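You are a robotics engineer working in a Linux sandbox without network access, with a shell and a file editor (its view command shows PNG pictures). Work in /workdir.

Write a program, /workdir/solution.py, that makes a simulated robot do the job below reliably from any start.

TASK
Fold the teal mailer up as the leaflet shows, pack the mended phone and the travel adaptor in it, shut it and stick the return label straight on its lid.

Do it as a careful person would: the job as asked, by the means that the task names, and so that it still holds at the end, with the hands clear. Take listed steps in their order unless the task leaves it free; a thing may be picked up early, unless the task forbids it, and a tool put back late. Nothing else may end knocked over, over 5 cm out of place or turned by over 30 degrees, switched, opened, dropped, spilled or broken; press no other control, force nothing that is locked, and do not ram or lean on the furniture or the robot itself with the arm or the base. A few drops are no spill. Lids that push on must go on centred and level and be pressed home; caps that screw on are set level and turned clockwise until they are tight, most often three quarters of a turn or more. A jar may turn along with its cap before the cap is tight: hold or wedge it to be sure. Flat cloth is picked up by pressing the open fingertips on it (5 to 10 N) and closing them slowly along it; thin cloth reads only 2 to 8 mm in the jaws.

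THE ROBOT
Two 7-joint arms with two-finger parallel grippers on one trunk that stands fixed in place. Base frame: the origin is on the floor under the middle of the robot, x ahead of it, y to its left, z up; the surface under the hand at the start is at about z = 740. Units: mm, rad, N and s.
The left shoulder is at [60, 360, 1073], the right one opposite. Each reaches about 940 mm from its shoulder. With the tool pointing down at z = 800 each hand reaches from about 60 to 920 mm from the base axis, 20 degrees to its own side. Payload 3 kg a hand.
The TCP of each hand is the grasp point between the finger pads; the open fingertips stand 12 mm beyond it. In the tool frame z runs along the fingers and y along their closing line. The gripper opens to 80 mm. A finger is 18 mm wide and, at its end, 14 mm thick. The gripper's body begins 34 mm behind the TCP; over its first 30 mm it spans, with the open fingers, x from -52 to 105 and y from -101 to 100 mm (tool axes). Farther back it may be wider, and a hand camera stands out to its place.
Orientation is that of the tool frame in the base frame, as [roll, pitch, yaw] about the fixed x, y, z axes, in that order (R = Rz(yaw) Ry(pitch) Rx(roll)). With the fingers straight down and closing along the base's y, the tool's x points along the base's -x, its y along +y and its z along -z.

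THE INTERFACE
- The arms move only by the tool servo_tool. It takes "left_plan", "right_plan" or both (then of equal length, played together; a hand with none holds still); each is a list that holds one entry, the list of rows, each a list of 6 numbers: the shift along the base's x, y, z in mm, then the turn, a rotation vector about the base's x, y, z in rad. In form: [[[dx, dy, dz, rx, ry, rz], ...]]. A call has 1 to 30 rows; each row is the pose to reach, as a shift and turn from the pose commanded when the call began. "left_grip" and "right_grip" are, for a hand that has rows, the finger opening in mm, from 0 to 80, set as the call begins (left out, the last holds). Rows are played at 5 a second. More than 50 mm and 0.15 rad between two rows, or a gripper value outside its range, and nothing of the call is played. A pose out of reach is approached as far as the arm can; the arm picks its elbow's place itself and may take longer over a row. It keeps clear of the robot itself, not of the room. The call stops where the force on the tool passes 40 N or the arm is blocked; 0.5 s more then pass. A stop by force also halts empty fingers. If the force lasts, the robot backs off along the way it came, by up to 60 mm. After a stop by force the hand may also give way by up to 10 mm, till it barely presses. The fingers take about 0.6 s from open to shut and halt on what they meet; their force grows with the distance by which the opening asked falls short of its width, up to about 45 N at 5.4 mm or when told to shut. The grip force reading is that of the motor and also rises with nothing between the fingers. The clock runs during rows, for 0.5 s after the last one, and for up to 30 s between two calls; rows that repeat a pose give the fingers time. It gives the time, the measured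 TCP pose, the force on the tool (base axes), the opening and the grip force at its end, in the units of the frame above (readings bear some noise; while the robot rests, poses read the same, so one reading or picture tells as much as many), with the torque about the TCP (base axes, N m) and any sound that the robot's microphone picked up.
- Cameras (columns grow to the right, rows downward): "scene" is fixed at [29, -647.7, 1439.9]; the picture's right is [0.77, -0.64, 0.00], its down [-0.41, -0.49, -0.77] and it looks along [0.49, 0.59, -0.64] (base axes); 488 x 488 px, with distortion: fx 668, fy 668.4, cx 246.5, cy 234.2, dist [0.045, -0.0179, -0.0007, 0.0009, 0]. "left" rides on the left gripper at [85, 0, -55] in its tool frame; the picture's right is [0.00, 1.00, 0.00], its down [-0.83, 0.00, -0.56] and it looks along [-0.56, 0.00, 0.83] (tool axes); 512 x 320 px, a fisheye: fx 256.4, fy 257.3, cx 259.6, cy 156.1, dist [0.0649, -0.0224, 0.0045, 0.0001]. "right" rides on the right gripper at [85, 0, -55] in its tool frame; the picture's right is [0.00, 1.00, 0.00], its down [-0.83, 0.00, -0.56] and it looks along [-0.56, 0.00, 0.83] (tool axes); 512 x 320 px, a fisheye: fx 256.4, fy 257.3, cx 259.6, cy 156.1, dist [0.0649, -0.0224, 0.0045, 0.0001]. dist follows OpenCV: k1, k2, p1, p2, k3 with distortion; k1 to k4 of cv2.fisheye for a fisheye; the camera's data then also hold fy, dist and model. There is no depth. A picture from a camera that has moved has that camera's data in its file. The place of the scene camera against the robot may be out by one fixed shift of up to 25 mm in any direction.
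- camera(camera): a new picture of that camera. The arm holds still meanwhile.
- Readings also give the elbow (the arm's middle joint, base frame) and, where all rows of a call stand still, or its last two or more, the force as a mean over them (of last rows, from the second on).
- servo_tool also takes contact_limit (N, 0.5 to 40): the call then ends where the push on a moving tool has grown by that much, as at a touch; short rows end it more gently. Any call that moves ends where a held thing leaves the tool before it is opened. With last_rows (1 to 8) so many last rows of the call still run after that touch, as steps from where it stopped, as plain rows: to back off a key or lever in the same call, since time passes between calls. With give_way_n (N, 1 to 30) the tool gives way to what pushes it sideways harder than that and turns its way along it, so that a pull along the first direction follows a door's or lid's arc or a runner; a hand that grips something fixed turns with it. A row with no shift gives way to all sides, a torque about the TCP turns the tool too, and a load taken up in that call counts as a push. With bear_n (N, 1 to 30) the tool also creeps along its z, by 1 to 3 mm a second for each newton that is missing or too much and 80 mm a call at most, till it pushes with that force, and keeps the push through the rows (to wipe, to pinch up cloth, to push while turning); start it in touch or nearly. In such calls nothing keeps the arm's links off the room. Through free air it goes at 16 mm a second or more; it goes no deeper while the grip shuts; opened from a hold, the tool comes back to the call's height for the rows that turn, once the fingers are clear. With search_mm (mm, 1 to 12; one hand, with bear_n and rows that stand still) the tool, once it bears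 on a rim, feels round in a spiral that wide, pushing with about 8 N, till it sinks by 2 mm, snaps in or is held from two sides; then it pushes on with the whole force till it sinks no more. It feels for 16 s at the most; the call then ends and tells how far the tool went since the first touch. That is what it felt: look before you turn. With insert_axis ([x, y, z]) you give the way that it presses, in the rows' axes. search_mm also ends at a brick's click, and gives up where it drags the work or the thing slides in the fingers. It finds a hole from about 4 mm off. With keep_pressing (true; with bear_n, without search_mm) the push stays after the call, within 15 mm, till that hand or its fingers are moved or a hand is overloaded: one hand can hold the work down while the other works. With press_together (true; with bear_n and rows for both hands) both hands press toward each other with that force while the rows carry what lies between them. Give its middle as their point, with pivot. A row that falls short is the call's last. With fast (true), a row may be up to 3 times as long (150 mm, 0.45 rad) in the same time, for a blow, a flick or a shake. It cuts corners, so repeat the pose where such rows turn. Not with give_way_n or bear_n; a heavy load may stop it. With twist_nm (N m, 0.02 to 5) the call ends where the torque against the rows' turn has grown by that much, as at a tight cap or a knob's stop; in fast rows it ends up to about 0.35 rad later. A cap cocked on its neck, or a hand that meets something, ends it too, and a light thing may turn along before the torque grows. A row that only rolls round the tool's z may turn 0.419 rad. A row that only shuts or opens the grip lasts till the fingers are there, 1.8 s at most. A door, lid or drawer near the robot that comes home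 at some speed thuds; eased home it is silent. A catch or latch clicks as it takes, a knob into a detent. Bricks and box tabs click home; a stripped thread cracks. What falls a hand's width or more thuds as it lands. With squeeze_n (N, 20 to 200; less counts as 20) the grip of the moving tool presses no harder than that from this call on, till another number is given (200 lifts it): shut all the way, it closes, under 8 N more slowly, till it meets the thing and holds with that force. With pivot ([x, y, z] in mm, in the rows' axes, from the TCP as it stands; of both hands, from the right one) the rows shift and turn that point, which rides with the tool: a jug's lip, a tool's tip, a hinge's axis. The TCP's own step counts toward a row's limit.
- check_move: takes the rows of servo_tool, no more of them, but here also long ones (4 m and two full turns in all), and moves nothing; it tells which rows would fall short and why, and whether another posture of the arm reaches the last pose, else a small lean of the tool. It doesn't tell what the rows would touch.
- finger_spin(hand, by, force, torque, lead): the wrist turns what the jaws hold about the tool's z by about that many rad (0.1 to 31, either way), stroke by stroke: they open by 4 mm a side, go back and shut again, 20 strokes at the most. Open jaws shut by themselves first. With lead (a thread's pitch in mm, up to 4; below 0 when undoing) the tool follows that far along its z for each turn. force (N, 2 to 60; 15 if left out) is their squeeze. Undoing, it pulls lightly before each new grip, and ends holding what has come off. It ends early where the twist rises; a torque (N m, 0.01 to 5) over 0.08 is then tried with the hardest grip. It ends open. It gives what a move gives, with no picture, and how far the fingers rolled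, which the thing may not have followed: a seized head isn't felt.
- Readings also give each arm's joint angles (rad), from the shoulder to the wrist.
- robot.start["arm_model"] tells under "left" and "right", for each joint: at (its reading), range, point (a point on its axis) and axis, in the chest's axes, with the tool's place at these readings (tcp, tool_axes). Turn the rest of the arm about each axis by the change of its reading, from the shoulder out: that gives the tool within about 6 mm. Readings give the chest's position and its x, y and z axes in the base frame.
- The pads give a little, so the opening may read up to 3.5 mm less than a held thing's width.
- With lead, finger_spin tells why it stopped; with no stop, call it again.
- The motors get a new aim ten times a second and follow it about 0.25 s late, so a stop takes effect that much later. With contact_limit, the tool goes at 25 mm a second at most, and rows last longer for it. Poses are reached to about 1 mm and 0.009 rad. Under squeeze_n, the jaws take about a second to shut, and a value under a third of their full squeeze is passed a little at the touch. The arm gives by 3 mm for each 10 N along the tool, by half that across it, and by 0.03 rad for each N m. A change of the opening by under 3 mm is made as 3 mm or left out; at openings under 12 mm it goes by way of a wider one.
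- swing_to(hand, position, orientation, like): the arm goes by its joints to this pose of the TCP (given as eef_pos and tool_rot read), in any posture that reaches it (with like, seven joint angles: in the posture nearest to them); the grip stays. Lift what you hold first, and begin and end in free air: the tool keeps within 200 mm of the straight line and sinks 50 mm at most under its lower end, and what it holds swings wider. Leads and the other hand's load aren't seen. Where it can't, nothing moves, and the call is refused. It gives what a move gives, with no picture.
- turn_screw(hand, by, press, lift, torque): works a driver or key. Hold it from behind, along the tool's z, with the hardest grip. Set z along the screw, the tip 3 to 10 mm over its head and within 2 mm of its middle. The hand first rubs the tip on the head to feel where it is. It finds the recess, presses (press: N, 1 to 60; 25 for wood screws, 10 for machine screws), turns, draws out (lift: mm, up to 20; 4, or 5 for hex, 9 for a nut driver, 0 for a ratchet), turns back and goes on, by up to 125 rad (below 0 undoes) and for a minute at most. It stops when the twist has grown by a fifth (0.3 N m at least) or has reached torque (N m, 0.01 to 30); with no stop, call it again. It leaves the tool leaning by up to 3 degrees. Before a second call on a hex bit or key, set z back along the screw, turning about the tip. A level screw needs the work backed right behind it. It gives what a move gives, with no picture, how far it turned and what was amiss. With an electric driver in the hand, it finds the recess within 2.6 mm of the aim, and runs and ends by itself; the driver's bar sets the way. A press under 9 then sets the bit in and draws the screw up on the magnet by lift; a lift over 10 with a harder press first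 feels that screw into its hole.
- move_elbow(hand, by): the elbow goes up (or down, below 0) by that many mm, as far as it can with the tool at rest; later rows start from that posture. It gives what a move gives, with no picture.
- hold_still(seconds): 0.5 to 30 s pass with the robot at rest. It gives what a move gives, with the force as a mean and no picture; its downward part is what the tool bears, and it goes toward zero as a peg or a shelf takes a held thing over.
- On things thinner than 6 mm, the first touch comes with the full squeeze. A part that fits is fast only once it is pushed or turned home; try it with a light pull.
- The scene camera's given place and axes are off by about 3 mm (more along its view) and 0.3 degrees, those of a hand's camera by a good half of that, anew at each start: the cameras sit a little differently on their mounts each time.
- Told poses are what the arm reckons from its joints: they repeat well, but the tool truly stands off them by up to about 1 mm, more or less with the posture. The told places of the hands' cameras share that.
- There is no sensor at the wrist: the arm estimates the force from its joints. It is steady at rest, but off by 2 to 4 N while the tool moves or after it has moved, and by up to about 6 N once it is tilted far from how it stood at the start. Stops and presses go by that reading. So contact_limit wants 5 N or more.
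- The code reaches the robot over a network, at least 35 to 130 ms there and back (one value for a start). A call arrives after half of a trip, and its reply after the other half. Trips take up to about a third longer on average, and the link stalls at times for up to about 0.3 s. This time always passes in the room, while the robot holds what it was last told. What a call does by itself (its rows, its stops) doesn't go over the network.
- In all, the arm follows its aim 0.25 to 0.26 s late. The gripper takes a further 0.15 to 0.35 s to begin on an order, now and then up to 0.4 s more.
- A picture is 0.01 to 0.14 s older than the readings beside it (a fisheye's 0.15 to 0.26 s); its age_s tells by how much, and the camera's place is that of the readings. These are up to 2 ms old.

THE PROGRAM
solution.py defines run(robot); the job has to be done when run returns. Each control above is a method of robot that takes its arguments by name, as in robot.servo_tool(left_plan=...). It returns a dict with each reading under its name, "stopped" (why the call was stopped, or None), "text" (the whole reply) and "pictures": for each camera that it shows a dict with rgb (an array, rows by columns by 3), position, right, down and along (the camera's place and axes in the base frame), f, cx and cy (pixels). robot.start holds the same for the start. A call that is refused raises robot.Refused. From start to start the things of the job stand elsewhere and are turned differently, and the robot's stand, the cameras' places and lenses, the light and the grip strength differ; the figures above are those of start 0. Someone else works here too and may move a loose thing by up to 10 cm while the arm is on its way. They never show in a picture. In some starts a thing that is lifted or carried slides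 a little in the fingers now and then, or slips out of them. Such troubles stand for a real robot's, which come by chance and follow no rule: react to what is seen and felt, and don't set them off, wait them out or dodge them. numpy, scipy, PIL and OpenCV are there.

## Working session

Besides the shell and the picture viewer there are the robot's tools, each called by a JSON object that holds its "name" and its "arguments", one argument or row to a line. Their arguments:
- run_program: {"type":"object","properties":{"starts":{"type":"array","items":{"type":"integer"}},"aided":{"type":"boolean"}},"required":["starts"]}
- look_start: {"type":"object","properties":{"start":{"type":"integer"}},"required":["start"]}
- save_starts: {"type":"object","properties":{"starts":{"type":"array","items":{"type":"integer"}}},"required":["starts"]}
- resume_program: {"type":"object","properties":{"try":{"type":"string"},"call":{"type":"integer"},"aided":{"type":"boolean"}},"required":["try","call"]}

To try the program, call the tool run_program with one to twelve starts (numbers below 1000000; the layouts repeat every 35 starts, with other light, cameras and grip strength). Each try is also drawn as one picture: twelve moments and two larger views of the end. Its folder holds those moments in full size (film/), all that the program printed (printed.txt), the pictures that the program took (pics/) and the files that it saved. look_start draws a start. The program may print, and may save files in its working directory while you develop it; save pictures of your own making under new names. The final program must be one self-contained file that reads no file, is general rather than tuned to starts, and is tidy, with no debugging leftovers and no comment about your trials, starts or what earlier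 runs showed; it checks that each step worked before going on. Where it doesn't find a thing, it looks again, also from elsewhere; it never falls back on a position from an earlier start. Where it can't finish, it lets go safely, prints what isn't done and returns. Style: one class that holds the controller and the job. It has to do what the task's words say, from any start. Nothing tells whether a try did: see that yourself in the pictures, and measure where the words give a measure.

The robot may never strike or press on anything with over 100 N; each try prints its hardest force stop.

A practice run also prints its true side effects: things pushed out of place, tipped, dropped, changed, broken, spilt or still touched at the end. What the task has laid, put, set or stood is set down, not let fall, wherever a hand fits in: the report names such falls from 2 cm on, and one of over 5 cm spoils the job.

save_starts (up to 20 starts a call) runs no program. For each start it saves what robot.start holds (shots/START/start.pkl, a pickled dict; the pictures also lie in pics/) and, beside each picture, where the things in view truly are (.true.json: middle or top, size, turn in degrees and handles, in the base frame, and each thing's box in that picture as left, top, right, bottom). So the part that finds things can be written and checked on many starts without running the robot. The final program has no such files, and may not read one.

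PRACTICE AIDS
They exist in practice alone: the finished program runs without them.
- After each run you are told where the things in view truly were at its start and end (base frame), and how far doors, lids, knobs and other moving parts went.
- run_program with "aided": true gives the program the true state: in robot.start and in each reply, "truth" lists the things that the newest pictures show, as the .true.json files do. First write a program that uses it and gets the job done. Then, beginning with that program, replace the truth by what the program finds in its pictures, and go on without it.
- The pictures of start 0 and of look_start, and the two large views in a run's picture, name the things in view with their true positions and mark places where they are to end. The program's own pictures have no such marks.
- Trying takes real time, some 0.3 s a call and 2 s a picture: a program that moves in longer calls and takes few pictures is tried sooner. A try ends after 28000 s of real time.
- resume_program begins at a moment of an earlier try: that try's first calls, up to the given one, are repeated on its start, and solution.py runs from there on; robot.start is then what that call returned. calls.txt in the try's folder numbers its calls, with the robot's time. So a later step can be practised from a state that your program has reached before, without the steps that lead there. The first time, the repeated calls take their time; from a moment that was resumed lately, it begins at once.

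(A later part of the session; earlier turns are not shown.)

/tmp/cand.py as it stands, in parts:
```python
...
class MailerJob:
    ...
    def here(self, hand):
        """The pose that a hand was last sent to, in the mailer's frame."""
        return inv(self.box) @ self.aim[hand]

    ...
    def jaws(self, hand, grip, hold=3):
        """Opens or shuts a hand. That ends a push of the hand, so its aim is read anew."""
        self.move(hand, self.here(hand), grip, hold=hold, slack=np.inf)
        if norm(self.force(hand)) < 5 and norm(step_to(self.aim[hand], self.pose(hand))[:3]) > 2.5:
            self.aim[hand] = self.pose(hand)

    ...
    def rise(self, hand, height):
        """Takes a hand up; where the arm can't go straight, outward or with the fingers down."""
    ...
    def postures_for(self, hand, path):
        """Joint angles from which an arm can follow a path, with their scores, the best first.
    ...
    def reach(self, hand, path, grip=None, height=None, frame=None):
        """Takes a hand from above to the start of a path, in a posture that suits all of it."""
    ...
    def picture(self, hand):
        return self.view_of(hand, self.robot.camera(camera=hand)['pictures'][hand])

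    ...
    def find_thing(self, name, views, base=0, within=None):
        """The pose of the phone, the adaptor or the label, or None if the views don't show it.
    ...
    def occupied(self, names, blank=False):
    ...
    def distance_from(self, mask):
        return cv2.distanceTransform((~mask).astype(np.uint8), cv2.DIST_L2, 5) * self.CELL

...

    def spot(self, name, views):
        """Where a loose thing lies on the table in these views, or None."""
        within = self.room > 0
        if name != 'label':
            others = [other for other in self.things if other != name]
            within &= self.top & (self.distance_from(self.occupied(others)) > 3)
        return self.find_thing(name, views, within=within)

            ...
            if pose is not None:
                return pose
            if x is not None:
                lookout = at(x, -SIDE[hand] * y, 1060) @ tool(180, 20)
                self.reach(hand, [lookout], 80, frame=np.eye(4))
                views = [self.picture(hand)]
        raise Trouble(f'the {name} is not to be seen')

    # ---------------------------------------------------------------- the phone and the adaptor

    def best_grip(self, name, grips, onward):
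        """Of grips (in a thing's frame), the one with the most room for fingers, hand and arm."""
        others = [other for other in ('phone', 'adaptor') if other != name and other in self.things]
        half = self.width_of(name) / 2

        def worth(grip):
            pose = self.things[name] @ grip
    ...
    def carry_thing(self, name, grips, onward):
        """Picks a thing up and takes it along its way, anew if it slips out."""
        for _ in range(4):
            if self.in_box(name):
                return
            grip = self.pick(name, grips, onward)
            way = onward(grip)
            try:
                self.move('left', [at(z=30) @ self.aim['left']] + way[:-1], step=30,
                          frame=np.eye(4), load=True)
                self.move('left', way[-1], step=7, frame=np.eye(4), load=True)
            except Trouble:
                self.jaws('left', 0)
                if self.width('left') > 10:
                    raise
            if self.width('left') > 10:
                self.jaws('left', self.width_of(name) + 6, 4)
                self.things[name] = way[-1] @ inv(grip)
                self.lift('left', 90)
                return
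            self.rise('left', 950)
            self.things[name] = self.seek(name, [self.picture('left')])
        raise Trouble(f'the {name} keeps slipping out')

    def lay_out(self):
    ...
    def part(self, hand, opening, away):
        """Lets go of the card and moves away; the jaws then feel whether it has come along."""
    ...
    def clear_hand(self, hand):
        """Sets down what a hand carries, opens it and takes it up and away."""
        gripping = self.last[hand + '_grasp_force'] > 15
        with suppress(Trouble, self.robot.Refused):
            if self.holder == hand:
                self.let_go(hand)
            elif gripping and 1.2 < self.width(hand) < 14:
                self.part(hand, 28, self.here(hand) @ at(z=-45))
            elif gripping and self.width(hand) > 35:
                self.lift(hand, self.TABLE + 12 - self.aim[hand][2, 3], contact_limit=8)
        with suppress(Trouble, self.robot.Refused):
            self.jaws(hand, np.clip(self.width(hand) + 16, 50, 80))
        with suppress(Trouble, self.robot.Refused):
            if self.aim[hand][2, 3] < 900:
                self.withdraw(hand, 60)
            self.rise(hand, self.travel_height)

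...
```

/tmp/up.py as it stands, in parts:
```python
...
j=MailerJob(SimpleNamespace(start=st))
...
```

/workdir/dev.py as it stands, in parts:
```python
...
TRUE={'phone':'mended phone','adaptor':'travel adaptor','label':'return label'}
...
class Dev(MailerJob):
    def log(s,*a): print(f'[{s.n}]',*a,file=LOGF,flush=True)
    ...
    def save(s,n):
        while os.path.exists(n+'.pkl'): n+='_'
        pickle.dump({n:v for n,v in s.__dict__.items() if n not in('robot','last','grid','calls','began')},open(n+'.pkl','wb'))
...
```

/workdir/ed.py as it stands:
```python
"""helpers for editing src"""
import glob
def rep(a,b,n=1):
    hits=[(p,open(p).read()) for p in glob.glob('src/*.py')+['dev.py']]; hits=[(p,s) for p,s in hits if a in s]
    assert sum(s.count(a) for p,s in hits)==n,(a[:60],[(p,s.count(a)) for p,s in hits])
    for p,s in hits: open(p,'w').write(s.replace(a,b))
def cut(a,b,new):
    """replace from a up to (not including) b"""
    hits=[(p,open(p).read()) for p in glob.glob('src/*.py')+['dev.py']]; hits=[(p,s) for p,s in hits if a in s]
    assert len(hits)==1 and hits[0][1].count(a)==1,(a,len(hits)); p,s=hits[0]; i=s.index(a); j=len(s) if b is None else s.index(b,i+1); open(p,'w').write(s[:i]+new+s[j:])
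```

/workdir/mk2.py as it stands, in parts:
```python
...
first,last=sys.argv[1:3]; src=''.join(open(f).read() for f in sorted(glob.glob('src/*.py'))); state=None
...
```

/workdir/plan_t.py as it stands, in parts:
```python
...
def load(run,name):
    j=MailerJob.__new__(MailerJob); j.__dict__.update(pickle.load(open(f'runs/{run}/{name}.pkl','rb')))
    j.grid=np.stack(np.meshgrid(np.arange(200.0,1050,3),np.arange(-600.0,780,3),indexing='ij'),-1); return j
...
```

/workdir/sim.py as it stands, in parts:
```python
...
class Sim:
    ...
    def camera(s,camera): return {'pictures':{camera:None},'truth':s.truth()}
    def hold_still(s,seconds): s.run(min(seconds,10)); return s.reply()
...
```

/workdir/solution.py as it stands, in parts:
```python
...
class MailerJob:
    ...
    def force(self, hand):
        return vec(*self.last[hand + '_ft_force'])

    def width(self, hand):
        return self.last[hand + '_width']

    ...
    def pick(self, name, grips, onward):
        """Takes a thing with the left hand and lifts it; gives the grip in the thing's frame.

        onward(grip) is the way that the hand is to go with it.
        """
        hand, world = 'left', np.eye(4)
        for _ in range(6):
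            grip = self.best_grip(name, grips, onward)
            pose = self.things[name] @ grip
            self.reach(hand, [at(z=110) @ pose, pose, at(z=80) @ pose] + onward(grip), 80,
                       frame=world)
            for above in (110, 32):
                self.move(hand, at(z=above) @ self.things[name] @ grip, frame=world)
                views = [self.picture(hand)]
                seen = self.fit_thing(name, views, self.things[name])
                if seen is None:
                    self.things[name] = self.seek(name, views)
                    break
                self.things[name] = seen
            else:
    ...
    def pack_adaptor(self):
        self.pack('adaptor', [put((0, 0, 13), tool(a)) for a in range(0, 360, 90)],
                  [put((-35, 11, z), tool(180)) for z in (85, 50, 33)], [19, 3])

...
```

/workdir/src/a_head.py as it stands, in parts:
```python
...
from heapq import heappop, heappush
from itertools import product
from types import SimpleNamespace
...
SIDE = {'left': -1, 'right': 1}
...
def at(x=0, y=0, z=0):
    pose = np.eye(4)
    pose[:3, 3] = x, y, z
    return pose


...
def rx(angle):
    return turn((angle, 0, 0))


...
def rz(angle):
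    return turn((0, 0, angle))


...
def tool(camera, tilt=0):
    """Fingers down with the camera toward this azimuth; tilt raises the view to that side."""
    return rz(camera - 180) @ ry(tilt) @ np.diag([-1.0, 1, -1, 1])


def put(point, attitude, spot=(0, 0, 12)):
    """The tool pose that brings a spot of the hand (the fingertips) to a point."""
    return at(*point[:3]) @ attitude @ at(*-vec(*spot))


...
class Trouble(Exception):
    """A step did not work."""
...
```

```bash
cd /workdir && python3 - <<'E'
exec(open('ed.py').read())
rep("self.part(hand, 28, self.here(hand) @ at(z=-45))","self.part(hand, 28, self.here(hand) @ at(z=-62))")
cut("    def spot(self, name, views):","    # ---------------------------------------------------------------- the phone and the adaptor",'''    def spot(self, name, views, shape=None):
        """Where a loose thing lies on the table in these views, or None."""
        within = self.room > 0
        if name != 'label':
            others = [other for other in self.things if other != name]
            within &= self.top & (self.distance_from(self.occupied(others)) > 3)
        return self.find_thing(shape or name, views, within=within)

    def look_around(self, hand):
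        """Yields pictures of a hand's side of the table, each from another place."""
        for x, y in ((560, 300), (680, 250), (460, 420), (680, 450), (560, 100)):
            lookout = at(x, -SIDE[hand] * y, 1060) @ tool(180, 20)
            self.reach(hand, [lookout], 80, frame=np.eye(4))
            yield self.picture(hand)

    def seek(self, name, views):
        """Finds a loose thing in the views, or else in new ones from other places."""
        more = self.look_around('right' if name == 'label' else 'left')
        while views:
            pose = self.spot(name, views)
            if pose is not None:
                return pose
            views = list(islice(more, 1))
        raise Trouble(f'the {name} is not to be seen')

''')
rep("""            self.rise('left', 950)
            self.things[name] = self.seek(name, [self.picture('left')])
        raise Trouble(f'the {name} keeps slipping out')
""","""            print(f'The {name} has slipped out of the jaws.')
            self.rise('left', 950)
            if name == 'adaptor':
                self.lay_flat()
            self.things[name] = self.seek(name, [self.picture('left')])
        raise Trouble(f'the {name} keeps slipping out')

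    def lay_flat(self):
        \"\"\"Lays the adaptor back where it was, if a fall has left it standing on an edge.

        It is set down tilted well past its balance, and settles as the jaws open.
        \"\"\"
        name, views = 'upended adaptor', list(islice(self.look_around('left'), 3))
        pose = self.spot('adaptor', views, name)
        if pose is None or self.spot('adaptor', views) is not None:
            return
        grips = [put((0, 0, 20), tool(azimuth)) for azimuth in (270, 90)]
        end = at(*self.things['adaptor'][:3, 3]) @ rx(-48) @ at(y=-11) @ grips[0]
        self.things[name] = pose
        with suppress(Trouble, self.robot.Refused):
            self.carry_thing(name, grips, lambda grip: [
                at(z=100) @ self.things[name] @ grip, at(z=80) @ end, at(z=8) @ end, end])
        del self.things[name]
""")
rep("from itertools import product","from itertools import islice, product")
E
grep -n "import" src/a_head.py; grep -n "the phone and the adaptor" src/d_scene.py; grep -n "def put" -A6 src/a_head.py; cat src/*.py > /tmp/cand.py; cat > /tmp/up2.py <<'E'
from up import *
j.box=at(530,76,740)@rz(-90)
grips=[put((0,0,20),tool(a)) for a in(270,90)]
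for place in ((720,362),(673,300),(791,577),(440,500),(800,380)):
  for az in (0,90,-90,45):
    end=at(*place,740)@rz(az)@rx(-48)@at(y=-11)@grips[0]
    print(place,az,[[round(j.postures_for('left',[at(z=150)@p,p,at(z=100)@p,at(z=80)@end,end])[0][1],2) for p in [at(544,254,740)@rz(yaw)@g for g in grips]] for yaw in (10,90,135)])
E
cd /tmp && python3 up2.py | sed 's/np.float64//g'; cd /workdir; cat mk2.py; sed -n 1,80p dev.py | cut -c1-220
```

```text
6:from contextlib import suppress
7:from functools import partial
8:from heapq import heappop, heappush
9:from itertools import islice, product
10:from types import SimpleNamespace
12:import cv2
13:import numpy as np
14:from numpy.linalg import inv, norm
15:from scipy.ndimage import map_coordinates
16:from scipy.spatial.transform import Rotation
118:    # ---------------------------------------------------------------- the phone and the adaptor
100:def put(point, attitude, spot=(0, 0, 12)):
101-    """The tool pose that brings a spot of the hand (the fingertips) to a point."""
102-    return at(*point[:3]) @ attitude @ at(*-vec(*spot))
103-
104-
105-def mirror(pose, side):
106-    """A tool pose at the mailer's right, or its mirror image at the left."""
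(720, 362) 0 [[(0.83), (1.11)], [(-0.71), (1.14)], [(-0.69), (1.12)]]
(720, 362) 90 [[(0.6), (0.76)], [(0.73), (0.61)], [(0.74), (0.62)]]
(720, 362) -90 [[(-2.57), (-2.79)], [(-5.3), (-2.51)], [(-2.71), (-2.55)]]
(720, 362) 45 [[(0.83), (0.34)], [(0.2), (1.14)], [(0.22), (1.12)]]
(673, 300) 0 [[(0.83), (1.11)], [(-0.59), (1.14)], [(-0.57), (1.12)]]
(673, 300) 90 [[(0.42), (0.78)], [(0.74), (0.36)], [(0.76), (0.37)]]
(673, 300) -90 [[(-0.54), (-0.52)], [(-2.69), (-0.23)], [(-0.3), (-0.51)]]
(673, 300) 45 [[(0.83), (0.45)], [(0.52), (1.14)], [(0.55), (1.12)]]
(791, 577) 0 [[(-1.59), (-1.82)], [(-3.08), (-1.58)], [(-2.94), (-1.62)]]
(791, 577) 90 [[(0.8), (0.83)], [(0.55), (1.14)], [(0.69), (1.12)]]
(791, 577) -90 [[(-7.72), (-7.24)], [(-9.81), (-6.93)], [(-7.81), (-7.02)]]
(791, 577) 45 [[(0.82), (-0.31)], [(-0.36), (1.09)], [(-0.35), (1.08)]]
(440, 500) 0 [[(0.83), (1.11)], [(-0.55), (1.14)], [(-0.56), (1.12)]]
(440, 500) 90 [[(0.79), (0.04)], [(0.29), (0.97)], [(0.18), (0.95)]]
(440, 500) -90 [[(0.81), (1.11)], [(-0.87), (1.14)], [(1.08), (1.12)]]
(440, 500) 45 [[(0.8), (0.29)], [(-0.04), (1.11)], [(0.1), (1.09)]]
(800, 380) 0 [[(0.82), (0.96)], [(-0.84), (0.99)], [(-0.82), (0.98)]]
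(800, 380) 90 [[(0.79), (0.89)], [(0.86), (0.89)], [(0.87), (0.88)]]
(800, 380) -90 [[(-6.23), (-6.3)], [(-9.68), (-6.44)], [(-6.7), (-6.41)]]
(800, 380) 45 [[(0.82), (0.06)], [(-0.0), (1.12)], [(0.02), (1.1)]]
"""python3 mk2.py first last [run_folder [pklname]] : dev build"""
import sys,glob,pickle,base64,zlib
first,last=sys.argv[1:3]; src=''.join(open(f).read() for f in sorted(glob.glob('src/*.py'))); state=None
if len(sys.argv)>3:
    d=glob.glob(f'runs/*{sys.argv[3]}')[0]; raw=open(f'{d}/{sys.argv[4] if len(sys.argv)>4 else first}.pkl','rb').read()
    state=base64.b64encode(zlib.compress(raw)).decode(); print('resume',d.split('/')[1],'call',pickle.loads(raw)['n'],len(state))
open('solution.py','w').write(src+open('dev.py').read().replace('base64.b64decode(STATE)','__import__("zlib").decompress(base64.b64decode(STATE))')+f'\nFIRST,LAST={first!r},{last!r}\nSTATE={state!r}\n')

import pickle,base64,traceback,os,time
np.set_printoptions(precision=1,suppress=True,linewidth=200)
LONG={'front':'front wall','back':'back wall','lid':'lid','flap':'tuck flap'}
for _h in SIDE: LONG.update({_h+' front ear':_h+' front ear',_h+' back ear':_h+' back ear',_h+' wing':_h+' lid wing',_h+' outer':_h+' outer wall',_h+' top':_h+' wall top',_h+' inner':_h+' inner wall'})
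TRUE={'phone':'mended phone','adaptor':'travel adaptor','label':'return label'}
class Spy:
    def __init__(s,r,job): s.r=r; s.job=job; s.start=r.start; s.Refused=r.Refused
    def __getattr__(s,name):
        def call(**kw):
            j=s.job
            try: out=getattr(s.r,name)(**kw)
            except s.Refused as e: j.log('refused',name,str(e)[:80]); raise
            j.n+=1
            if name=='check_move': j.why=out['text'][:170]; return out
            for t in out.get('truth') or []: j.th[t['name']]=dict(t,n=j.n)
            ex=[l[:330] for l in out['text'].split('\n') if l and not l.startswith(('left_','right_','chest','clock','left joints allow','right joints allow','stops so'))]
            if name!='camera':
                if ex: j.log('#',ex,*([np.array(out[h+'_joint angles']).round(2).tolist() for h in SIDE] if 'reach' in out['text'] else []))
                j.calls.append((j.n,name,{h:(j.box,out[h+'_eef_pos'],out[h+'_tool_rot'],out[h+'_ft_force'],out[h+'_width']) for h in SIDE if h+'_plan' in kw or kw.get('hand')==h},sys._getframe(1).f_back and [f.name+':'+s
            return out
        return call
import sys
class Dev(MailerJob):
    def log(s,*a): print(f'[{s.n}]',*a,file=LOGF,flush=True)
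    def view_of(s,hand,picture):
        v=super().view_of(hand,picture); v.raw=(hand,picture,s.last and {k:x for k,x in s.last.items() if k not in('pictures','truth','text')}); v.n=s.n; return v
    def keep(s,kind,views,**kw):
        pickle.dump(dict(kind=kind,step=s.step,views=[v.raw for v in views],box=s.box,folds=dict(s.folds),mount=dict(s.mount),truth=dict(s.th),things=dict(s.things),**kw),open(f'see_{s.n:03d}_{kind}.pkl','wb'))
    def err(s,P,name):
        t=s.th.get(name)
        if P is None or not t: return 'none'
        T=at(*t['centre'][:2],740)@rz(t['yaw']); d=inv(T)@P; m={'mended phone':180,'travel adaptor':90}.get(name,360)
        return '(%.1f %.1f %.1f)'%(*d[:2,3],(yaw_of(d)+m/2)%m-m/2)+('' if t['n']>=s.n-1 else 'old')
    def fit(s,*a,**k):
        r=super().fit(*a,**k); s.share=r[1]; return r
    def measure(s,views,doubts):
        s.keep('measure',views,doubts=doubts); e0=s.err(s.box,'teal mailer'); ok=super().measure(views,doubts); o=[]
        for n,l in LONG.items():
            t=s.th.get('teal mailer '+l)
            if t and t['n']>=s.n-1 and (abs(t['now']-s.folds.get(n,0))>4 or n in(doubts or {})): o.append(f"{n}={s.folds.get(n,0):.0f}/{t['now']:.0f}")
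        s.log('measure',ok,f'{max(s.shares):.2f}',s.shares[1:],e0,'->',s.err(s.box,'teal mailer'),*o); s.shares=[]; return ok
    def fit_mailer(s,*a):
        r=super().fit_mailer(*a); s.shares=getattr(s,'shares',[])+[round(float(r[0]),2)]; return r
    def find_blank(s,views):
        p=super().find_blank(views); s.log('blank',f'{s.share:.2f}',s.err(p,'teal mailer'),None if p is None else (p[:2,3],round(yaw_of(p)))); return p
    def calibrate(s,views):
        s.keep('calibrate',views); super().calibrate(views); s.log('calibrated',f'{s.share:.2f}',s.err(s.box,'teal mailer'),*[m[:3,3] for m in s.mount.values()])
    def map_table(s,views):
        s.keep('map',views); super().map_table(views); s.log('edge %.0f end %.0f'%(s.edge,s.end))
    def fit_thing(s,name,views,pose):
        if len(views)==1: s.keep(name,views,pose=pose)
        p=super().fit_thing(name,views,pose); s.log(name,f'{s.share:.2f}',s.err(p,TRUE[name]),pose[:2,3]); return p
    def label_offset(s,place):
        p=super().label_offset(place); s.log('label offset',f'{s.share:.2f}',p[:2,3],round(yaw_of(p),1),s.err(place@p,'return label')); return p
    def A(s,tag,cam='scene'):
        s.robot.camera(camera=cam); o=[]
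        for n,l in LONG.items():
            t=s.th.get('teal mailer '+l)
            if t and t['n']==s.n and abs(t['now'])>3: o.append(''.join(w[0] for w in n.split()).replace('f','F' if n=='front' else 'K' if n=='flap' else 'f')+'=%.1f'%t['now'])
        s.log(tag,*o,s.err(s.box,'teal mailer'),*[f"{h[0]}{apply(inv(s.box),apply(s.pose(h),vec(0,0,12)))} F{norm(s.force(h)):.0f} w{s.width(h):.0f}" for h in SIDE])
    def postures_for(s,hand,path):
        r=super().postures_for(hand,path)
        if r[0][1]<0.2 and sys._getframe(1).f_code.co_name=='poise': s.log('posture',hand,round(r[0][1],2))
        return r
    def can_follow(s,hand,path):
        r=super().can_follow(hand,path)
        if not r: s.log('cannot follow',s.why,[f.name+':'+str(f.lineno) for f in traceback.extract_stack() if f.name not in('poise','reach','can_follow')][-1])
        return r
    def stages(s):
        S=super().stages(); names=[f.__name__ for v in S.values() for f in v]; s.began=False
        if FIRST=='experiment': return {'experiment':[lambda: experiment(s)]}
        def wrapped(f):
            def g():
                n=f.__name__
                if not s.began and n!=FIRST: return
                s.began=True; s.step=n; s.save(n)
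                s.log('==',n,round(s.last['clock']),round(time.time()-T0))
                try: f()
                except Trouble as e:
```

```bash
cd /workdir && python3 - <<'E'
exec(open('ed.py').read())
rep("end = at(*self.things['adaptor'][:3, 3]) @ rx(-48)","end = at(*self.things['adaptor'][:3, 3]) @ rz(50) @ rx(-48)")
E
cat > exp.py <<'E'
TRUE['upended adaptor']='travel adaptor'
def experiment(s):
    s.last=s.robot.hold_still(seconds=0.5); s.chest=at(*s.last['chest position'])
    s.aim={h:s.pose(h) for h in SIDE}; s.mount={h:np.eye(4) for h in SIDE}
    s.box=at(530,76,740)@rz(-90); s.things['adaptor']=at(721,362,740); s.things['phone']=at(532,82,743)
    s.log(s.folds,s.holder,s.edge,s.end); mv=s.move
    def move(hand,path,grip=None,**k):
        try: mv(hand,path,grip,**k)
        finally:
            if 'upended adaptor' in s.things: s.robot.camera(camera='scene'); s.log(s.th['travel adaptor']['centre'],s.pose(hand)[:3,3],s.force(hand),s.width(hand))
    s.move=move
    try:
        s.lay_flat(); s.things['adaptor']=s.seek('adaptor',[s.picture('left')]); s.pack_adaptor()
    except Trouble as e: s.log(e)
    del s.move
E
ls runs/158_start4217/pack_adaptor.pkl || ls runs/*/pack_adaptor.pkl | tail -3; python3 mk2.py experiment experiment $(ls runs/*/pack_adaptor.pkl | tail -1 | cut -d/ -f2) pack_adaptor && cat exp.py >> solution.py
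```

```text
runs/158_start4217/pack_adaptor.pkl
resume 158_start4234 call 456 182380
```

{"name": "resume_program", "arguments": {
  "try": "164_start10524",
  "call": 517,
  "aided": true
}}

```text
start 10524: the program ran to its end; ended at 903 s after 96 calls; force stops 1, the hardest at 45 N; side effects: ret box front is still touched; picture: runs/167_start10524/film.png
truly, at the start (base frame, mm): teal mailer middle [448.0, 14.0, 741.0], turned -108.0 degrees; mended phone middle [617.0, 235.0, 748.0], turned -118.0 degrees; teal mailer inside top [452.0, 13.0, 743.0], turned -108.0 degrees; travel adaptor middle [721.0, 362.0, 751.0], turned -3.0 degrees; return label middle [626.0, -360.0, 815.0], turned -86.0 degrees; label feeder middle [677.0, -357.0, 777.0], turned -86.0 degrees; teal mailer right lid wing middle [574.0, -132.0, 741.0], turned to 0.0 degrees (shut 90.0, open 0.0); teal mailer tuck flap middle [679.0, -60.0, 741.0], turned to -0.0 degrees (shut 90.0, open 0.0); teal mailer lid middle [605.0, -36.0, 741.0], turned to -0.0 degrees (shut 90.0, open 0.0); teal mailer right back ear middle [493.0, -113.0, 741.0], turned to 0.0 degrees (shut 90.0, open 0.0); teal mailer left inner wall middle [506.0, 194.0, 741.0], turned to -0.0 degrees (shut 90.0, open 0.0); teal mailer left wall top middle [496.0, 161.0, 741.0], turned to -0.0 degrees (shut 90.0, open 0.0); teal mailer left outer wall middle [485.0, 128.0, 741.0], turned to -0.0 degrees (shut 90.0, open 0.0); teal mailer back wall middle [527.0, -12.0, 741.0], turned to -0.0 degrees (shut 90.0, open 0.0); teal mailer left front ear middle [403.0, 141.0, 741.0], turned to -0.0 degrees (shut 90.0, open 0.0); teal mailer left back ear middle [559.0, 91.0, 741.0], turned to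 0.0 degrees (shut 90.0, open 0.0)
truly, at the end (base frame, mm): teal mailer middle [529.0, 76.0, 742.0], turned -90.0 degrees; mended phone middle [532.0, 83.0, 751.0], turned 180.0 degrees; teal mailer inside top [533.0, 76.0, 743.0], turned -90.0 degrees; travel adaptor middle [544.0, 254.0, 761.0], turned 101.0 degrees; return label middle [626.0, -360.0, 815.0], turned -86.0 degrees; teal mailer front wall middle [478.0, 76.0, 773.0], turned to 90.4 degrees (shut 90.0, open 0.0); teal mailer right inner wall middle [530.0, -5.0, 774.0], turned to 89.5 degrees (shut 90.0, open 0.0); teal mailer right wall top middle [530.0, -9.0, 805.0], turned to 89.9 degrees (shut 90.0, open 0.0); teal mailer right outer wall middle [530.0, -12.0, 773.0], turned to 89.6 degrees (shut 90.0, open 0.0); teal mailer back wall middle [581.0, 76.0, 773.0], turned to 89.4 degrees (shut 90.0, open 0.0); teal mailer left inner wall middle [529.0, 158.0, 774.0], turned to 87.5 degrees (shut 90.0, open 0.0); teal mailer left wall top middle [529.0, 162.0, 804.0], turned to 91.8 degrees (shut 90.0, open 0.0); teal mailer left outer wall middle [529.0, 165.0, 773.0], turned to 89.6 degrees (shut 90.0, open 0.0); teal mailer right lid wing middle [617.0, -24.0, 840.0], turned to -1.3 degrees (shut 90.0, open 0.0); teal mailer lid middle [616.0, 77.0, 840.0], turned to -43.6 degrees (shut 90.0, open 0.0); teal mailer left back ear middle [558.0, 162.0, 772.0], turned to 89.4 degrees (shut 90.0, open 0.0)
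truly, parts that move: teal mailer right lid wing turns from 90 (shut) to 0 (open) degrees: 0 at the start, -13.7 to 0.3 on the way, -1.3 at the end; teal mailer tuck flap turns from 90 (shut) to 0 (open) degrees: -0 at the start, -0 to 0.1 on the way, 0.1 at the end; teal mailer lid turns from 90 (shut) to 0 (open) degrees: -0 at the start, -44.8 to 4.7 on the way, -43.6 at the end; teal mailer right back ear turns from 90 (shut) to 0 (open) degrees: 0 at the start, -1.2 to 146.9 on the way, 89.4 at the end; teal mailer left inner wall turns from 90 (shut) to 0 (open) degrees: -0 at the start, -0.1 to 109.9 on the way, 87.5 at the end; teal mailer left wall top turns from 90 (shut) to 0 (open) degrees: -0 at the start, -0 to 99.3 on the way, 91.8 at the end; teal mailer left outer wall turns from 90 (shut) to 0 (open) degrees: -0 at the start, -0 to 90.4 on the way, 89.6 at the end; teal mailer back wall turns from 90 (shut) to 0 (open) degrees: -0 at the start, -0 to 137.8 on the way, 89.4 at the end
The mailer is folded, packed, shut and labelled.
```

```bash
cd /workdir; cp final_v3.py solution.py; cut -c1-230 runs/167_start10524/log.txt | tail -50
```

```text
[457] {'front': np.float64(90.4361580787823), 'back': np.float64(91.05368958548708), 'lid': np.float64(-34.74273764630502), 'flap': np.float64(0.3459434040064945), 'left front ear': np.float64(90.01713917897902), 'left back ear': 
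[471] upended adaptor 0.74 (1.3 0.9 -10.7) [545. 255.]
[471] adaptor 0.56 (-79.8 -268.2 -15.1) [824. 228.]
[472] adaptor 0.32 none [551. 246.]
[476] adaptor 0.55 (-80.9 -271.7 -18.2) [824. 225.]
[481] adaptor 0.39 none [826.1 226.4]
[481] adaptor 0.41 none [827. 228.]
[487] adaptor 0.50 (-80.5 -271.6 -17.7) [824. 225.]
[492] adaptor 0.42 none [826.  226.9]
[492] adaptor 0.44 none [827. 228.]
[498] adaptor 0.41 none [824. 225.]
[502] adaptor 0.61 (-80.1 -268.1 -15.1) [824. 228.]
[507] adaptor 0.39 none [822.5 226.5]
[507] adaptor 0.36 none [824. 228.]
[513] adaptor 0.53 (-80.4 -271.2 -18.5) [824. 225.]
[518] adaptor 0.47 (-80.2 -272.1 -14.6) [825.5 226.8]
[520] adaptor 0.32 none [826.4 227.2]
[520] adaptor 0.30 none [833. 228.]
[526] adaptor 0.58 (-82.7 -284.7 -17.9) [839. 228.]
[526] posture left 0.12
[531] adaptor 0.42 none [839.3 227.2]
[531] adaptor 0.36 none [839. 231.]
[537] adaptor 0.39 none [836. 228.]
[541] adaptor 0.62 (-83.7 -279.9 -16.5) [836. 225.]
[546] adaptor 0.36 none [834.7 225.3]
[546] adaptor 0.35 none [839. 231.]
[552] adaptor 0.58 (-82.1 -284.8 -18.3) [839. 228.]
[552] the adaptor could not be gripped
```

```bash
cd /workdir && python3 - <<'E'
exec(open('ed.py').read())
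rep("""        pose = self.spot('adaptor', views, name)
        if pose is None or self.spot('adaptor', views) is not None:
            return
""","""        pose, lying = self.spot('adaptor', views, name), self.spot('adaptor', views)
        if pose is None or lying is not None and norm(lying[:2, 3] - pose[:2, 3]) < 50:
            return
""")
s=open('exp.py').read()
s=s.replace("    s.log(s.folds,s.holder,s.edge,s.end);","    x,y=np.moveaxis(s.grid,-1,0); s.room=np.minimum(s.room,np.maximum(780-x,y-300)); s.log(s.holder,s.edge,s.end);")
open('exp.py','w').write(s)
E
python3 mk2.py experiment experiment 158_start4234 pack_adaptor && cat exp.py >> solution.py
```

```text
resume 158_start4234 call 456 182380
```

{"name": "resume_program", "arguments": {
  "try": "164_start10524",
  "call": 517,
  "aided": true
}}

```text
start 10524: the program ran to its end; ended at 1065 s after 286 calls; force stops 0; side effects: ret box front is still touched; picture: runs/168_start10524/film.png
truly, at the start (base frame, mm): teal mailer middle [448.0, 14.0, 741.0], turned -108.0 degrees; mended phone middle [617.0, 235.0, 748.0], turned -118.0 degrees; teal mailer inside top [452.0, 13.0, 743.0], turned -108.0 degrees; travel adaptor middle [721.0, 362.0, 751.0], turned -3.0 degrees; return label middle [626.0, -360.0, 815.0], turned -86.0 degrees; label feeder middle [677.0, -357.0, 777.0], turned -86.0 degrees; teal mailer right lid wing middle [574.0, -132.0, 741.0], turned to 0.0 degrees (shut 90.0, open 0.0); teal mailer tuck flap middle [679.0, -60.0, 741.0], turned to -0.0 degrees (shut 90.0, open 0.0); teal mailer lid middle [605.0, -36.0, 741.0], turned to -0.0 degrees (shut 90.0, open 0.0); teal mailer right back ear middle [493.0, -113.0, 741.0], turned to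 0.0 degrees (shut 90.0, open 0.0); teal mailer left inner wall middle [506.0, 194.0, 741.0], turned to -0.0 degrees (shut 90.0, open 0.0); teal mailer left wall top middle [496.0, 161.0, 741.0], turned to -0.0 degrees (shut 90.0, open 0.0); teal mailer left outer wall middle [485.0, 128.0, 741.0], turned to -0.0 degrees (shut 90.0, open 0.0); teal mailer back wall middle [527.0, -12.0, 741.0], turned to -0.0 degrees (shut 90.0, open 0.0); teal mailer left front ear middle [403.0, 141.0, 741.0], turned to -0.0 degrees (shut 90.0, open 0.0); teal mailer left back ear middle [559.0, 91.0, 741.0], turned to 0.0 degrees (shut 90.0, open 0.0)
truly, at the end (base frame, mm): teal mailer middle [529.0, 76.0, 742.0], turned -90.0 degrees; mended phone middle [532.0, 82.0, 751.0], turned 180.0 degrees; teal mailer inside top [533.0, 76.0, 743.0], turned -90.0 degrees; travel adaptor middle [544.0, 254.0, 761.0], turned 101.0 degrees; return label middle [626.0, -360.0, 815.0], turned -86.0 degrees; teal mailer front wall middle [478.0, 76.0, 773.0], turned to 90.3 degrees (shut 90.0, open 0.0); teal mailer right inner wall middle [530.0, -5.0, 774.0], turned to 89.5 degrees (shut 90.0, open 0.0); teal mailer right wall top middle [530.0, -9.0, 805.0], turned to 89.8 degrees (shut 90.0, open 0.0); teal mailer right outer wall middle [530.0, -12.0, 773.0], turned to 89.6 degrees (shut 90.0, open 0.0); teal mailer back wall middle [581.0, 76.0, 773.0], turned to 89.5 degrees (shut 90.0, open 0.0); teal mailer left inner wall middle [529.0, 158.0, 774.0], turned to 87.6 degrees (shut 90.0, open 0.0); teal mailer left wall top middle [529.0, 161.0, 804.0], turned to 91.8 degrees (shut 90.0, open 0.0); teal mailer left outer wall middle [529.0, 165.0, 773.0], turned to 89.6 degrees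 (shut 90.0, open 0.0); teal mailer right lid wing middle [617.0, -24.0, 840.0], turned to -1.2 degrees (shut 90.0, open 0.0); teal mailer lid middle [616.0, 76.0, 841.0], turned to -43.2 degrees (shut 90.0, open 0.0); teal mailer left lid wing middle [616.0, 176.0, 840.0], turned to -0.6 degrees (shut 90.0, open 0.0)
truly, parts that move: teal mailer right lid wing turns from 90 (shut) to 0 (open) degrees: 0 at the start, -1.3 to 0 on the way, -1.2 at the end; teal mailer tuck flap turns from 90 (shut) to 0 (open) degrees: -0 at the start, -0 to 0.1 on the way, 0.1 at the end; teal mailer lid turns from 90 (shut) to 0 (open) degrees: -0 at the start, -44.2 to -0 on the way, -43.2 at the end; teal mailer right back ear turns from 90 (shut) to 0 (open) degrees: 0 at the start, 0 to 89.4 on the way, 89.4 at the end; teal mailer left inner wall turns from 90 (shut) to 0 (open) degrees: -0 at the start, -0 to 87.6 on the way, 87.6 at the end; teal mailer left wall top turns from 90 (shut) to 0 (open) degrees: -0 at the start, -0 to 91.9 on the way, 91.8 at the end; teal mailer left outer wall turns from 90 (shut) to 0 (open) degrees: -0 at the start, -0 to 89.6 on the way, 89.6 at the end; teal mailer back wall turns from 90 (shut) to 0 (open) degrees: -0 at the start, -0 to 89.5 on the way, 89.5 at the end
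The mailer is folded, packed, shut and labelled.
```

```bash
cd /workdir; cp final_v3.py solution.py; cut -c1-200 $(ls -d runs/*_start10524 | tail -1)/log.txt | tail -50
```

```text
[570] [544.0, 254.0, 761.0] [543.7 253.6 804.5] [-0.9 -1.5 -0.3] 80.0
[571] upended adaptor 0.37 none [543.7 253.7]
[571] upended adaptor 0.29 none [542. 249.]
[574] [544.0, 254.0, 761.0] [ 543.   253.6 1030.4] [ 0.7 -0.4  0.8] 80.0
[578] [544.0, 254.0, 761.0] [ 560.4  300.1 1060.1] [-1.  -0.4 -0.9] 80.0
[579] upended adaptor 1.00 (2.3 1.1 -9.7) [542. 255.]
[580] adaptor 0.30 none [545. 255.]
[584] adaptor 0.33 none [545. 255.]
[588] adaptor 0.18 none [542. 255.]
[592] adaptor 0.36 none [551. 243.]
[596] adaptor 0.39 none [542. 243.]
[600] adaptor 0.50 (-5.9 -2.2 -6.2) [548. 252.]
[605] adaptor 0.27 none [547.3 248.6]
[605] adaptor 0.00 none [488. 216.]
[611] adaptor 0.32 none [545. 255.]
[615] adaptor 0.21 none [542. 255.]
[619] adaptor 0.53 (-18.6 -3.2 -6.4) [551. 243.]
[624] adaptor 0.08 none [550.7 236.3]
[624] adaptor 0.38 none [695. 483.]
[630] adaptor 0.30 none [545. 255.]
[634] adaptor 0.18 none [542. 255.]
[638] adaptor 0.36 none [551. 243.]
[642] adaptor 0.33 none [539. 246.]
[646] adaptor 0.48 (-5.8 -2.1 -5.8) [548. 252.]
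[651] adaptor 0.26 none [547.2 248.7]
[651] adaptor 0.41 none [683. 486.]
[657] adaptor 0.33 none [545. 255.]
[661] adaptor 0.20 none [542. 255.]
[665] adaptor 0.53 (-18.3 -3.0 -6.0) [551. 243.]
[670] adaptor 0.08 none [550.4 236.6]
[670] adaptor 0.38 none [695. 483.]
[676] adaptor 0.32 none [545. 255.]
[680] adaptor 0.18 none [542. 255.]
[684] adaptor 0.36 none [551. 243.]
[688] adaptor 0.30 none [539. 246.]
[692] adaptor 0.50 (-5.6 -2.3 -5.5) [548. 252.]
[697] adaptor 0.27 none [547.3 249. ]
[697] adaptor 0.38 none [680. 483.]
[703] adaptor 0.38 none [545. 255.]
[707] adaptor 0.30 none [542. 252.]
[711] adaptor 0.33 none [551. 243.]
[715] adaptor 0.23 none [539. 243.]
[719] adaptor 0.48 (-6.0 -2.2 -6.1) [548. 252.]
[724] adaptor 0.26 none [547.3 248.5]
[724] adaptor 0.37 none [680. 483.]
[730] adaptor 0.33 none [545. 255.]
[734] adaptor 0.26 none [542. 252.]
[738] adaptor 0.35 none [551. 246.]
[742] adaptor 0.52 (-18.3 5.6 -6.0) [542. 240.]
[742] the adaptor could not be gripped
```

```bash
cd /workdir && cut -c1-160 runs/168_start10524/log.txt | head -24; python3 - <<'E'
from PIL import Image, ImageDraw
import glob,json
fs=sorted(glob.glob('runs/168_start10524/pics/*_left.png'))[:8]
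W=Image.new('RGB',(1024,320))
for f in fs: print(f, json.load(open(f[:-3]+'json'))['position'])
for i,f in enumerate(fs[3:5]):
    im=Image.open(f).convert('RGB'); ImageDraw.Draw(im).text((4,4),f.split('/')[-1],fill='yellow'); W.paste(im,(i*512,0))
W.save('/tmp/m.png')
E
sed -n 99,131p src/c_eyes.py
```

```text
[457] right 447.0992267135362 594.889024396725
[471] upended adaptor 0.79 (1.5 0.8 -10.6) [545. 255.]
[471] adaptor 0.27 none [542. 255.]
[475] [544.0, 254.0, 761.0] [543.2 255.2 881.9] [ 0.8 -1.1  1.9] 80.0
[477] [544.0, 254.0, 761.0] [543.1 255.3 882.1] [ 0.8 -1.1  1.9] 80.0
[478] upended adaptor 0.48 (-1.0 0.5 -6.6) [542.9 255.3]
[480] [544.0, 254.0, 761.0] [543.7 253.8 803.9] [-1.9  1.5  2. ] 80.0
[481] upended adaptor 0.38 none [543.7 252.9]
[481] upended adaptor 0.40 none [542. 249.]
[484] [544.0, 254.0, 761.0] [ 544.1  253.4 1030.6] [-0.3  1.7  0.8] 80.0
[488] [544.0, 254.0, 761.0] [ 559.8  299.8 1060. ] [ 1.1 -0.2  0.9] 80.0
[489] upended adaptor 1.00 (1.7 0.6 -10.8) [545. 255.]
[493] [544.0, 254.0, 761.0] [543.4 256.5 882.1] [-0.7 -0.7 -0.4] 80.0
[495] [544.0, 254.0, 761.0] [543.3 256.5 882.2] [-0.6 -0.7 -0.4] 80.0
[496] upended adaptor 0.52 (-1.8 0.9 -8.5) [543.1 255.6]
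[498] [544.0, 254.0, 761.0] [544.  252.6 803.9] [-0.2  0.1 -0.2] 80.0
[499] upended adaptor 0.42 none [543.5 252. ]
[499] upended adaptor 0.33 none [542. 249.]
[502] [544.0, 254.0, 761.0] [ 543.7  252.2 1030.3] [ 0.  -1.1  2. ] 80.0
[506] [544.0, 254.0, 761.0] [ 560.4  299.7 1060.8] [-1.2 -0.8  0.5] 80.0
[507] upended adaptor 0.98 (1.9 0.4 -10.6) [545. 255.]
[511] [544.0, 254.0, 761.0] [543.2 255.1 881.7] [-0.3  0.9  1.6] 80.0
[513] [544.0, 254.0, 761.0] [543.2 255.1 882. ] [-0.2  0.8  1.6] 80.0
[514] upended adaptor 0.52 (-1.8 0.6 -9.4) [543.3 255.8]
runs/168_start10524/pics/578_left.png [499.3, 299.6, 1140.4]
runs/168_start10524/pics/582_left.png [619.1, 250.7, 1140.7]
runs/168_start10524/pics/586_left.png [399.7, 418.7, 1140.3]
runs/168_start10524/pics/593_left.png [545.1, 170.1, 937.3]
runs/168_start10524/pics/596_left.png [551.5, 168.6, 858.6]
runs/168_start10524/pics/604_left.png [499.4, 299.7, 1140.6]
runs/168_start10524/pics/611_left.png [544.6, 170.9, 937.0]
runs/168_start10524/pics/614_left.png [548.0, 167.3, 858.7]
    def edges(self, view, faces, colour, reach):
        """Seeks the outline of the faces in a picture, up to reach pixels from where it should be.

        Gives the points' numbers, the outward normals, the offsets found and the share found.
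        """
        mask, loops, facing = self.cover(view, faces)
        mask = cv2.morphologyEx(mask, cv2.MORPH_CLOSE, np.ones((5, 5), np.uint8))
        tangents = np.vstack([np.roll(p, -1, 0) - np.roll(p, 1, 0) for p in loops])
        normals = tangents[:, ::-1] * (-1, 1) / (norm(tangents, axis=1, keepdims=True) + 1e-9)
        pixels = np.vstack(loops)

        def profile(image, offsets, scale=1):
            spots = pixels[:, None] + normals[:, None] * offsets[:, None]
            return map_coordinates(image, (spots * scale).T[::-1], order=1, mode='nearest').T

        covered = profile(mask, vec(-2, 1.5, 3.5), 2)
        index = np.flatnonzero(np.repeat(facing, [len(p) for p in loops])
                               & (covered == (1, 0, 0)).all(1)
                               & self.in_sight(view, np.vstack(faces)))
        pixels, normals = pixels[index], normals[index]
        offsets = np.arange(-reach - 2, reach + 2.1, 0.5)
        values = profile(view.maps[colour], offsets)
        fall = np.maximum(values[:, :-4] - values[:, 4:], 0)
        offsets, rows = offsets[2:-2], np.arange(len(index))
        likely = fall * np.exp(-(offsets / reach) ** 2 / 2)
        if colour == 'teal':
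            likely *= np.clip(1.5 - values[:, 4:] / (fall + 1e-3), 0, 1)
        peak = likely[:, 2:-2].argmax(1) + 2
        near = peak[:, None] + np.arange(-2, 3)
        weight = fall[rows[:, None], near] ** 2 + 1e-9
        found = (weight * offsets[near]).sum(1) / weight.sum(1)
        good = likely[rows, peak] > 0.06
        return index[good], normals[good], found[good], len(index)
```

View /tmp/m.png

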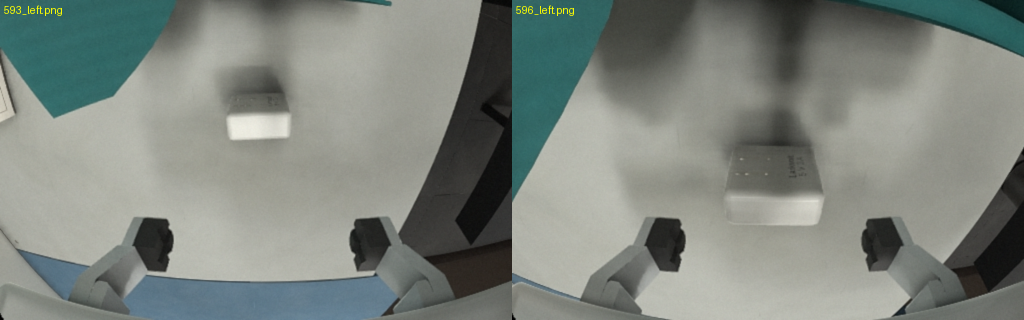

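```bash
cd /workdir && python3 - <<'E'
exec(open('ed.py').read())
rep("""        hand, world = 'left', np.eye(4)
        for _ in range(6):
""","""        hand, world = 'left', np.eye(4)
        close_looks = () if name == 'upended adaptor' else (110, 32)
        for _ in range(6):
""")
rep("for above in (110, 32):","for above in close_looks:")
s=open('exp.py').read()
s=s.replace("        s.lay_flat(); s.things","        s.lay_flat()\n        if s.th['travel adaptor']['centre'][2]>754: raise Trouble('still up')\n        s.things")
open('exp.py','w').write(s)
E
python3 mk2.py experiment experiment 158_start4234 pack_adaptor && cat exp.py >> solution.py
```

```text
resume 158_start4234 call 456 182380
```

{"name": "resume_program", "arguments": {
  "try": "164_start10524",
  "call": 517,
  "aided": true
}}

```text
start 10524: the program ran to its end; ended at 868 s after 62 calls; force stops 0; side effects: ret box front is still touched; picture: runs/169_start10524/film.png
truly, at the start (base frame, mm): teal mailer middle [448.0, 14.0, 741.0], turned -108.0 degrees; mended phone middle [617.0, 235.0, 748.0], turned -118.0 degrees; teal mailer inside top [452.0, 13.0, 743.0], turned -108.0 degrees; travel adaptor middle [721.0, 362.0, 751.0], turned -3.0 degrees; return label middle [626.0, -360.0, 815.0], turned -86.0 degrees; label feeder middle [677.0, -357.0, 777.0], turned -86.0 degrees; teal mailer right lid wing middle [574.0, -132.0, 741.0], turned to 0.0 degrees (shut 90.0, open 0.0); teal mailer tuck flap middle [679.0, -60.0, 741.0], turned to -0.0 degrees (shut 90.0, open 0.0); teal mailer lid middle [605.0, -36.0, 741.0], turned to -0.0 degrees (shut 90.0, open 0.0); teal mailer right back ear middle [493.0, -113.0, 741.0], turned to 0.0 degrees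 (shut 90.0, open 0.0); teal mailer left inner wall middle [506.0, 194.0, 741.0], turned to -0.0 degrees (shut 90.0, open 0.0); teal mailer left wall top middle [496.0, 161.0, 741.0], turned to -0.0 degrees (shut 90.0, open 0.0); teal mailer left outer wall middle [485.0, 128.0, 741.0], turned to -0.0 degrees (shut 90.0, open 0.0); teal mailer back wall middle [527.0, -12.0, 741.0], turned to -0.0 degrees (shut 90.0, open 0.0); teal mailer left front ear middle [403.0, 141.0, 741.0], turned to -0.0 degrees (shut 90.0, open 0.0); teal mailer left back ear middle [559.0, 91.0, 741.0], turned to 0.0 degrees (shut 90.0, open 0.0)
truly, at the end (base frame, mm): teal mailer middle [530.0, 76.0, 742.0], turned -90.0 degrees; mended phone middle [532.0, 83.0, 751.0], turned 180.0 degrees; teal mailer inside top [534.0, 76.0, 743.0], turned -90.0 degrees; travel adaptor middle [539.0, 108.0, 770.0], turned -180.0 degrees; teal mailer front wall middle [478.0, 76.0, 773.0], turned to 90.3 degrees (shut 90.0, open 0.0); teal mailer right inner wall middle [530.0, -5.0, 774.0], turned to 89.5 degrees (shut 90.0, open 0.0); teal mailer right wall top middle [530.0, -9.0, 805.0], turned to 89.9 degrees (shut 90.0, open 0.0); teal mailer right outer wall middle [530.0, -12.0, 773.0], turned to 89.6 degrees (shut 90.0, open 0.0); teal mailer right back ear middle [559.0, -9.0, 772.0], turned to 89.4 degrees (shut 90.0, open 0.0); teal mailer left wall top middle [529.0, 162.0, 804.0], turned to 91.8 degrees (shut 90.0, open 0.0); teal mailer back wall middle [581.0, 77.0, 773.0], turned to 89.3 degrees (shut 90.0, open 0.0); teal mailer left lid wing middle [617.0, 177.0, 839.0], turned to -0.6 degrees (shut 90.0, open 0.0); teal mailer left inner wall middle [529.0, 158.0, 774.0],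 turned to 87.5 degrees (shut 90.0, open 0.0); teal mailer left outer wall middle [529.0, 165.0, 773.0], turned to 89.6 degrees (shut 90.0, open 0.0); teal mailer lid middle [617.0, 77.0, 840.0], turned to -44.5 degrees (shut 90.0, open 0.0); teal mailer left back ear middle [559.0, 162.0, 772.0], turned to 89.4 degrees (shut 90.0, open 0.0)
truly, parts that move: teal mailer right lid wing turns from 90 (shut) to 0 (open) degrees: 0 at the start, -1.3 to 0 on the way, -1.3 at the end; teal mailer tuck flap turns from 90 (shut) to 0 (open) degrees: -0 at the start, -0 to 0.1 on the way, 0.1 at the end; teal mailer lid turns from 90 (shut) to 0 (open) degrees: -0 at the start, -68.6 to -0 on the way, -44.5 at the end; teal mailer right back ear turns from 90 (shut) to 0 (open) degrees: 0 at the start, 0 to 89.4 on the way, 89.4 at the end; teal mailer left inner wall turns from 90 (shut) to 0 (open) degrees: -0 at the start, -0 to 87.5 on the way, 87.5 at the end; teal mailer left wall top turns from 90 (shut) to 0 (open) degrees: -0 at the start, -0 to 91.9 on the way, 91.8 at the end; teal mailer left outer wall turns from 90 (shut) to 0 (open) degrees: -0 at the start, -0 to 89.6 on the way, 89.6 at the end; teal mailer back wall turns from 90 (shut) to 0 (open) degrees: -0 at the start, -0 to 89.4 on the way, 89.3 at the end
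The mailer is folded, packed, shut and labelled.
```

```bash
cd /workdir; cp final_v3.py solution.py; cut -c1-200 $(ls -d runs/*_start10524 | tail -1)/log.txt | tail -40
```

```text
[457] right 447.0992267135362 594.889024396725
[471] upended adaptor 0.75 (1.1 1.2 -10.2) [545. 255.]
[471] adaptor 0.29 none [542. 255.]
[475] [544.0, 254.0, 761.0] [543.  254.6 881.2] [-0.1 -1.7  1.9] 80.0
[477] [544.0, 254.0, 761.0] [543.  254.4 771.7] [-1.1 -0.5  1.1] 68.0
[479] [543.0, 254.0, 761.0] [543.  254.4 771.8] [-1.3 -0.4  1. ] 46.2
[481] [543.0, 254.0, 773.0] [543.1 254.4 783.8] [-1.4  0.3 -0.3] 46.2
[481] sits well upended adaptor True (0.0, 0.0, 0.04)
[483] [715.0, 367.0, 771.0] [709.  372.4 777.6] [-1.   0.1 -1.7] 46.2
[485] [715.0, 367.0, 763.0] [709.2 372.3 769.6] [-1.8  0.4 -0.1] 46.2
[487] [717.0, 367.0, 751.0] [709.2 372.3 769.6] [-1.6  0.4 -0.4] 52.2
[489] [717.0, 367.0, 751.0] [708.6 372.6 858.9] [ 0.3 -1.1  0.1] 52.2
[490] adaptor 0.47 (1.8 1.1 -0.2) [719. 366.]
[497] adaptor 0.47 (0.8 -0.4 -0.9) [719.  366.6]
[499] adaptor 0.47 (1.4 -2.6 -0.3) [717.4 366.2]
[502] sits well adaptor True (0.0, 0.0, 0.04)
[512] measure True 0.93 [0.93, 0.93] (0.0 0.0 0.0) -> (-0.4 0.5 0.3) lid=-49/-44
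[518] adaptor 0.48 (0.6 -0.5 -0.9) [539. 108.]
```

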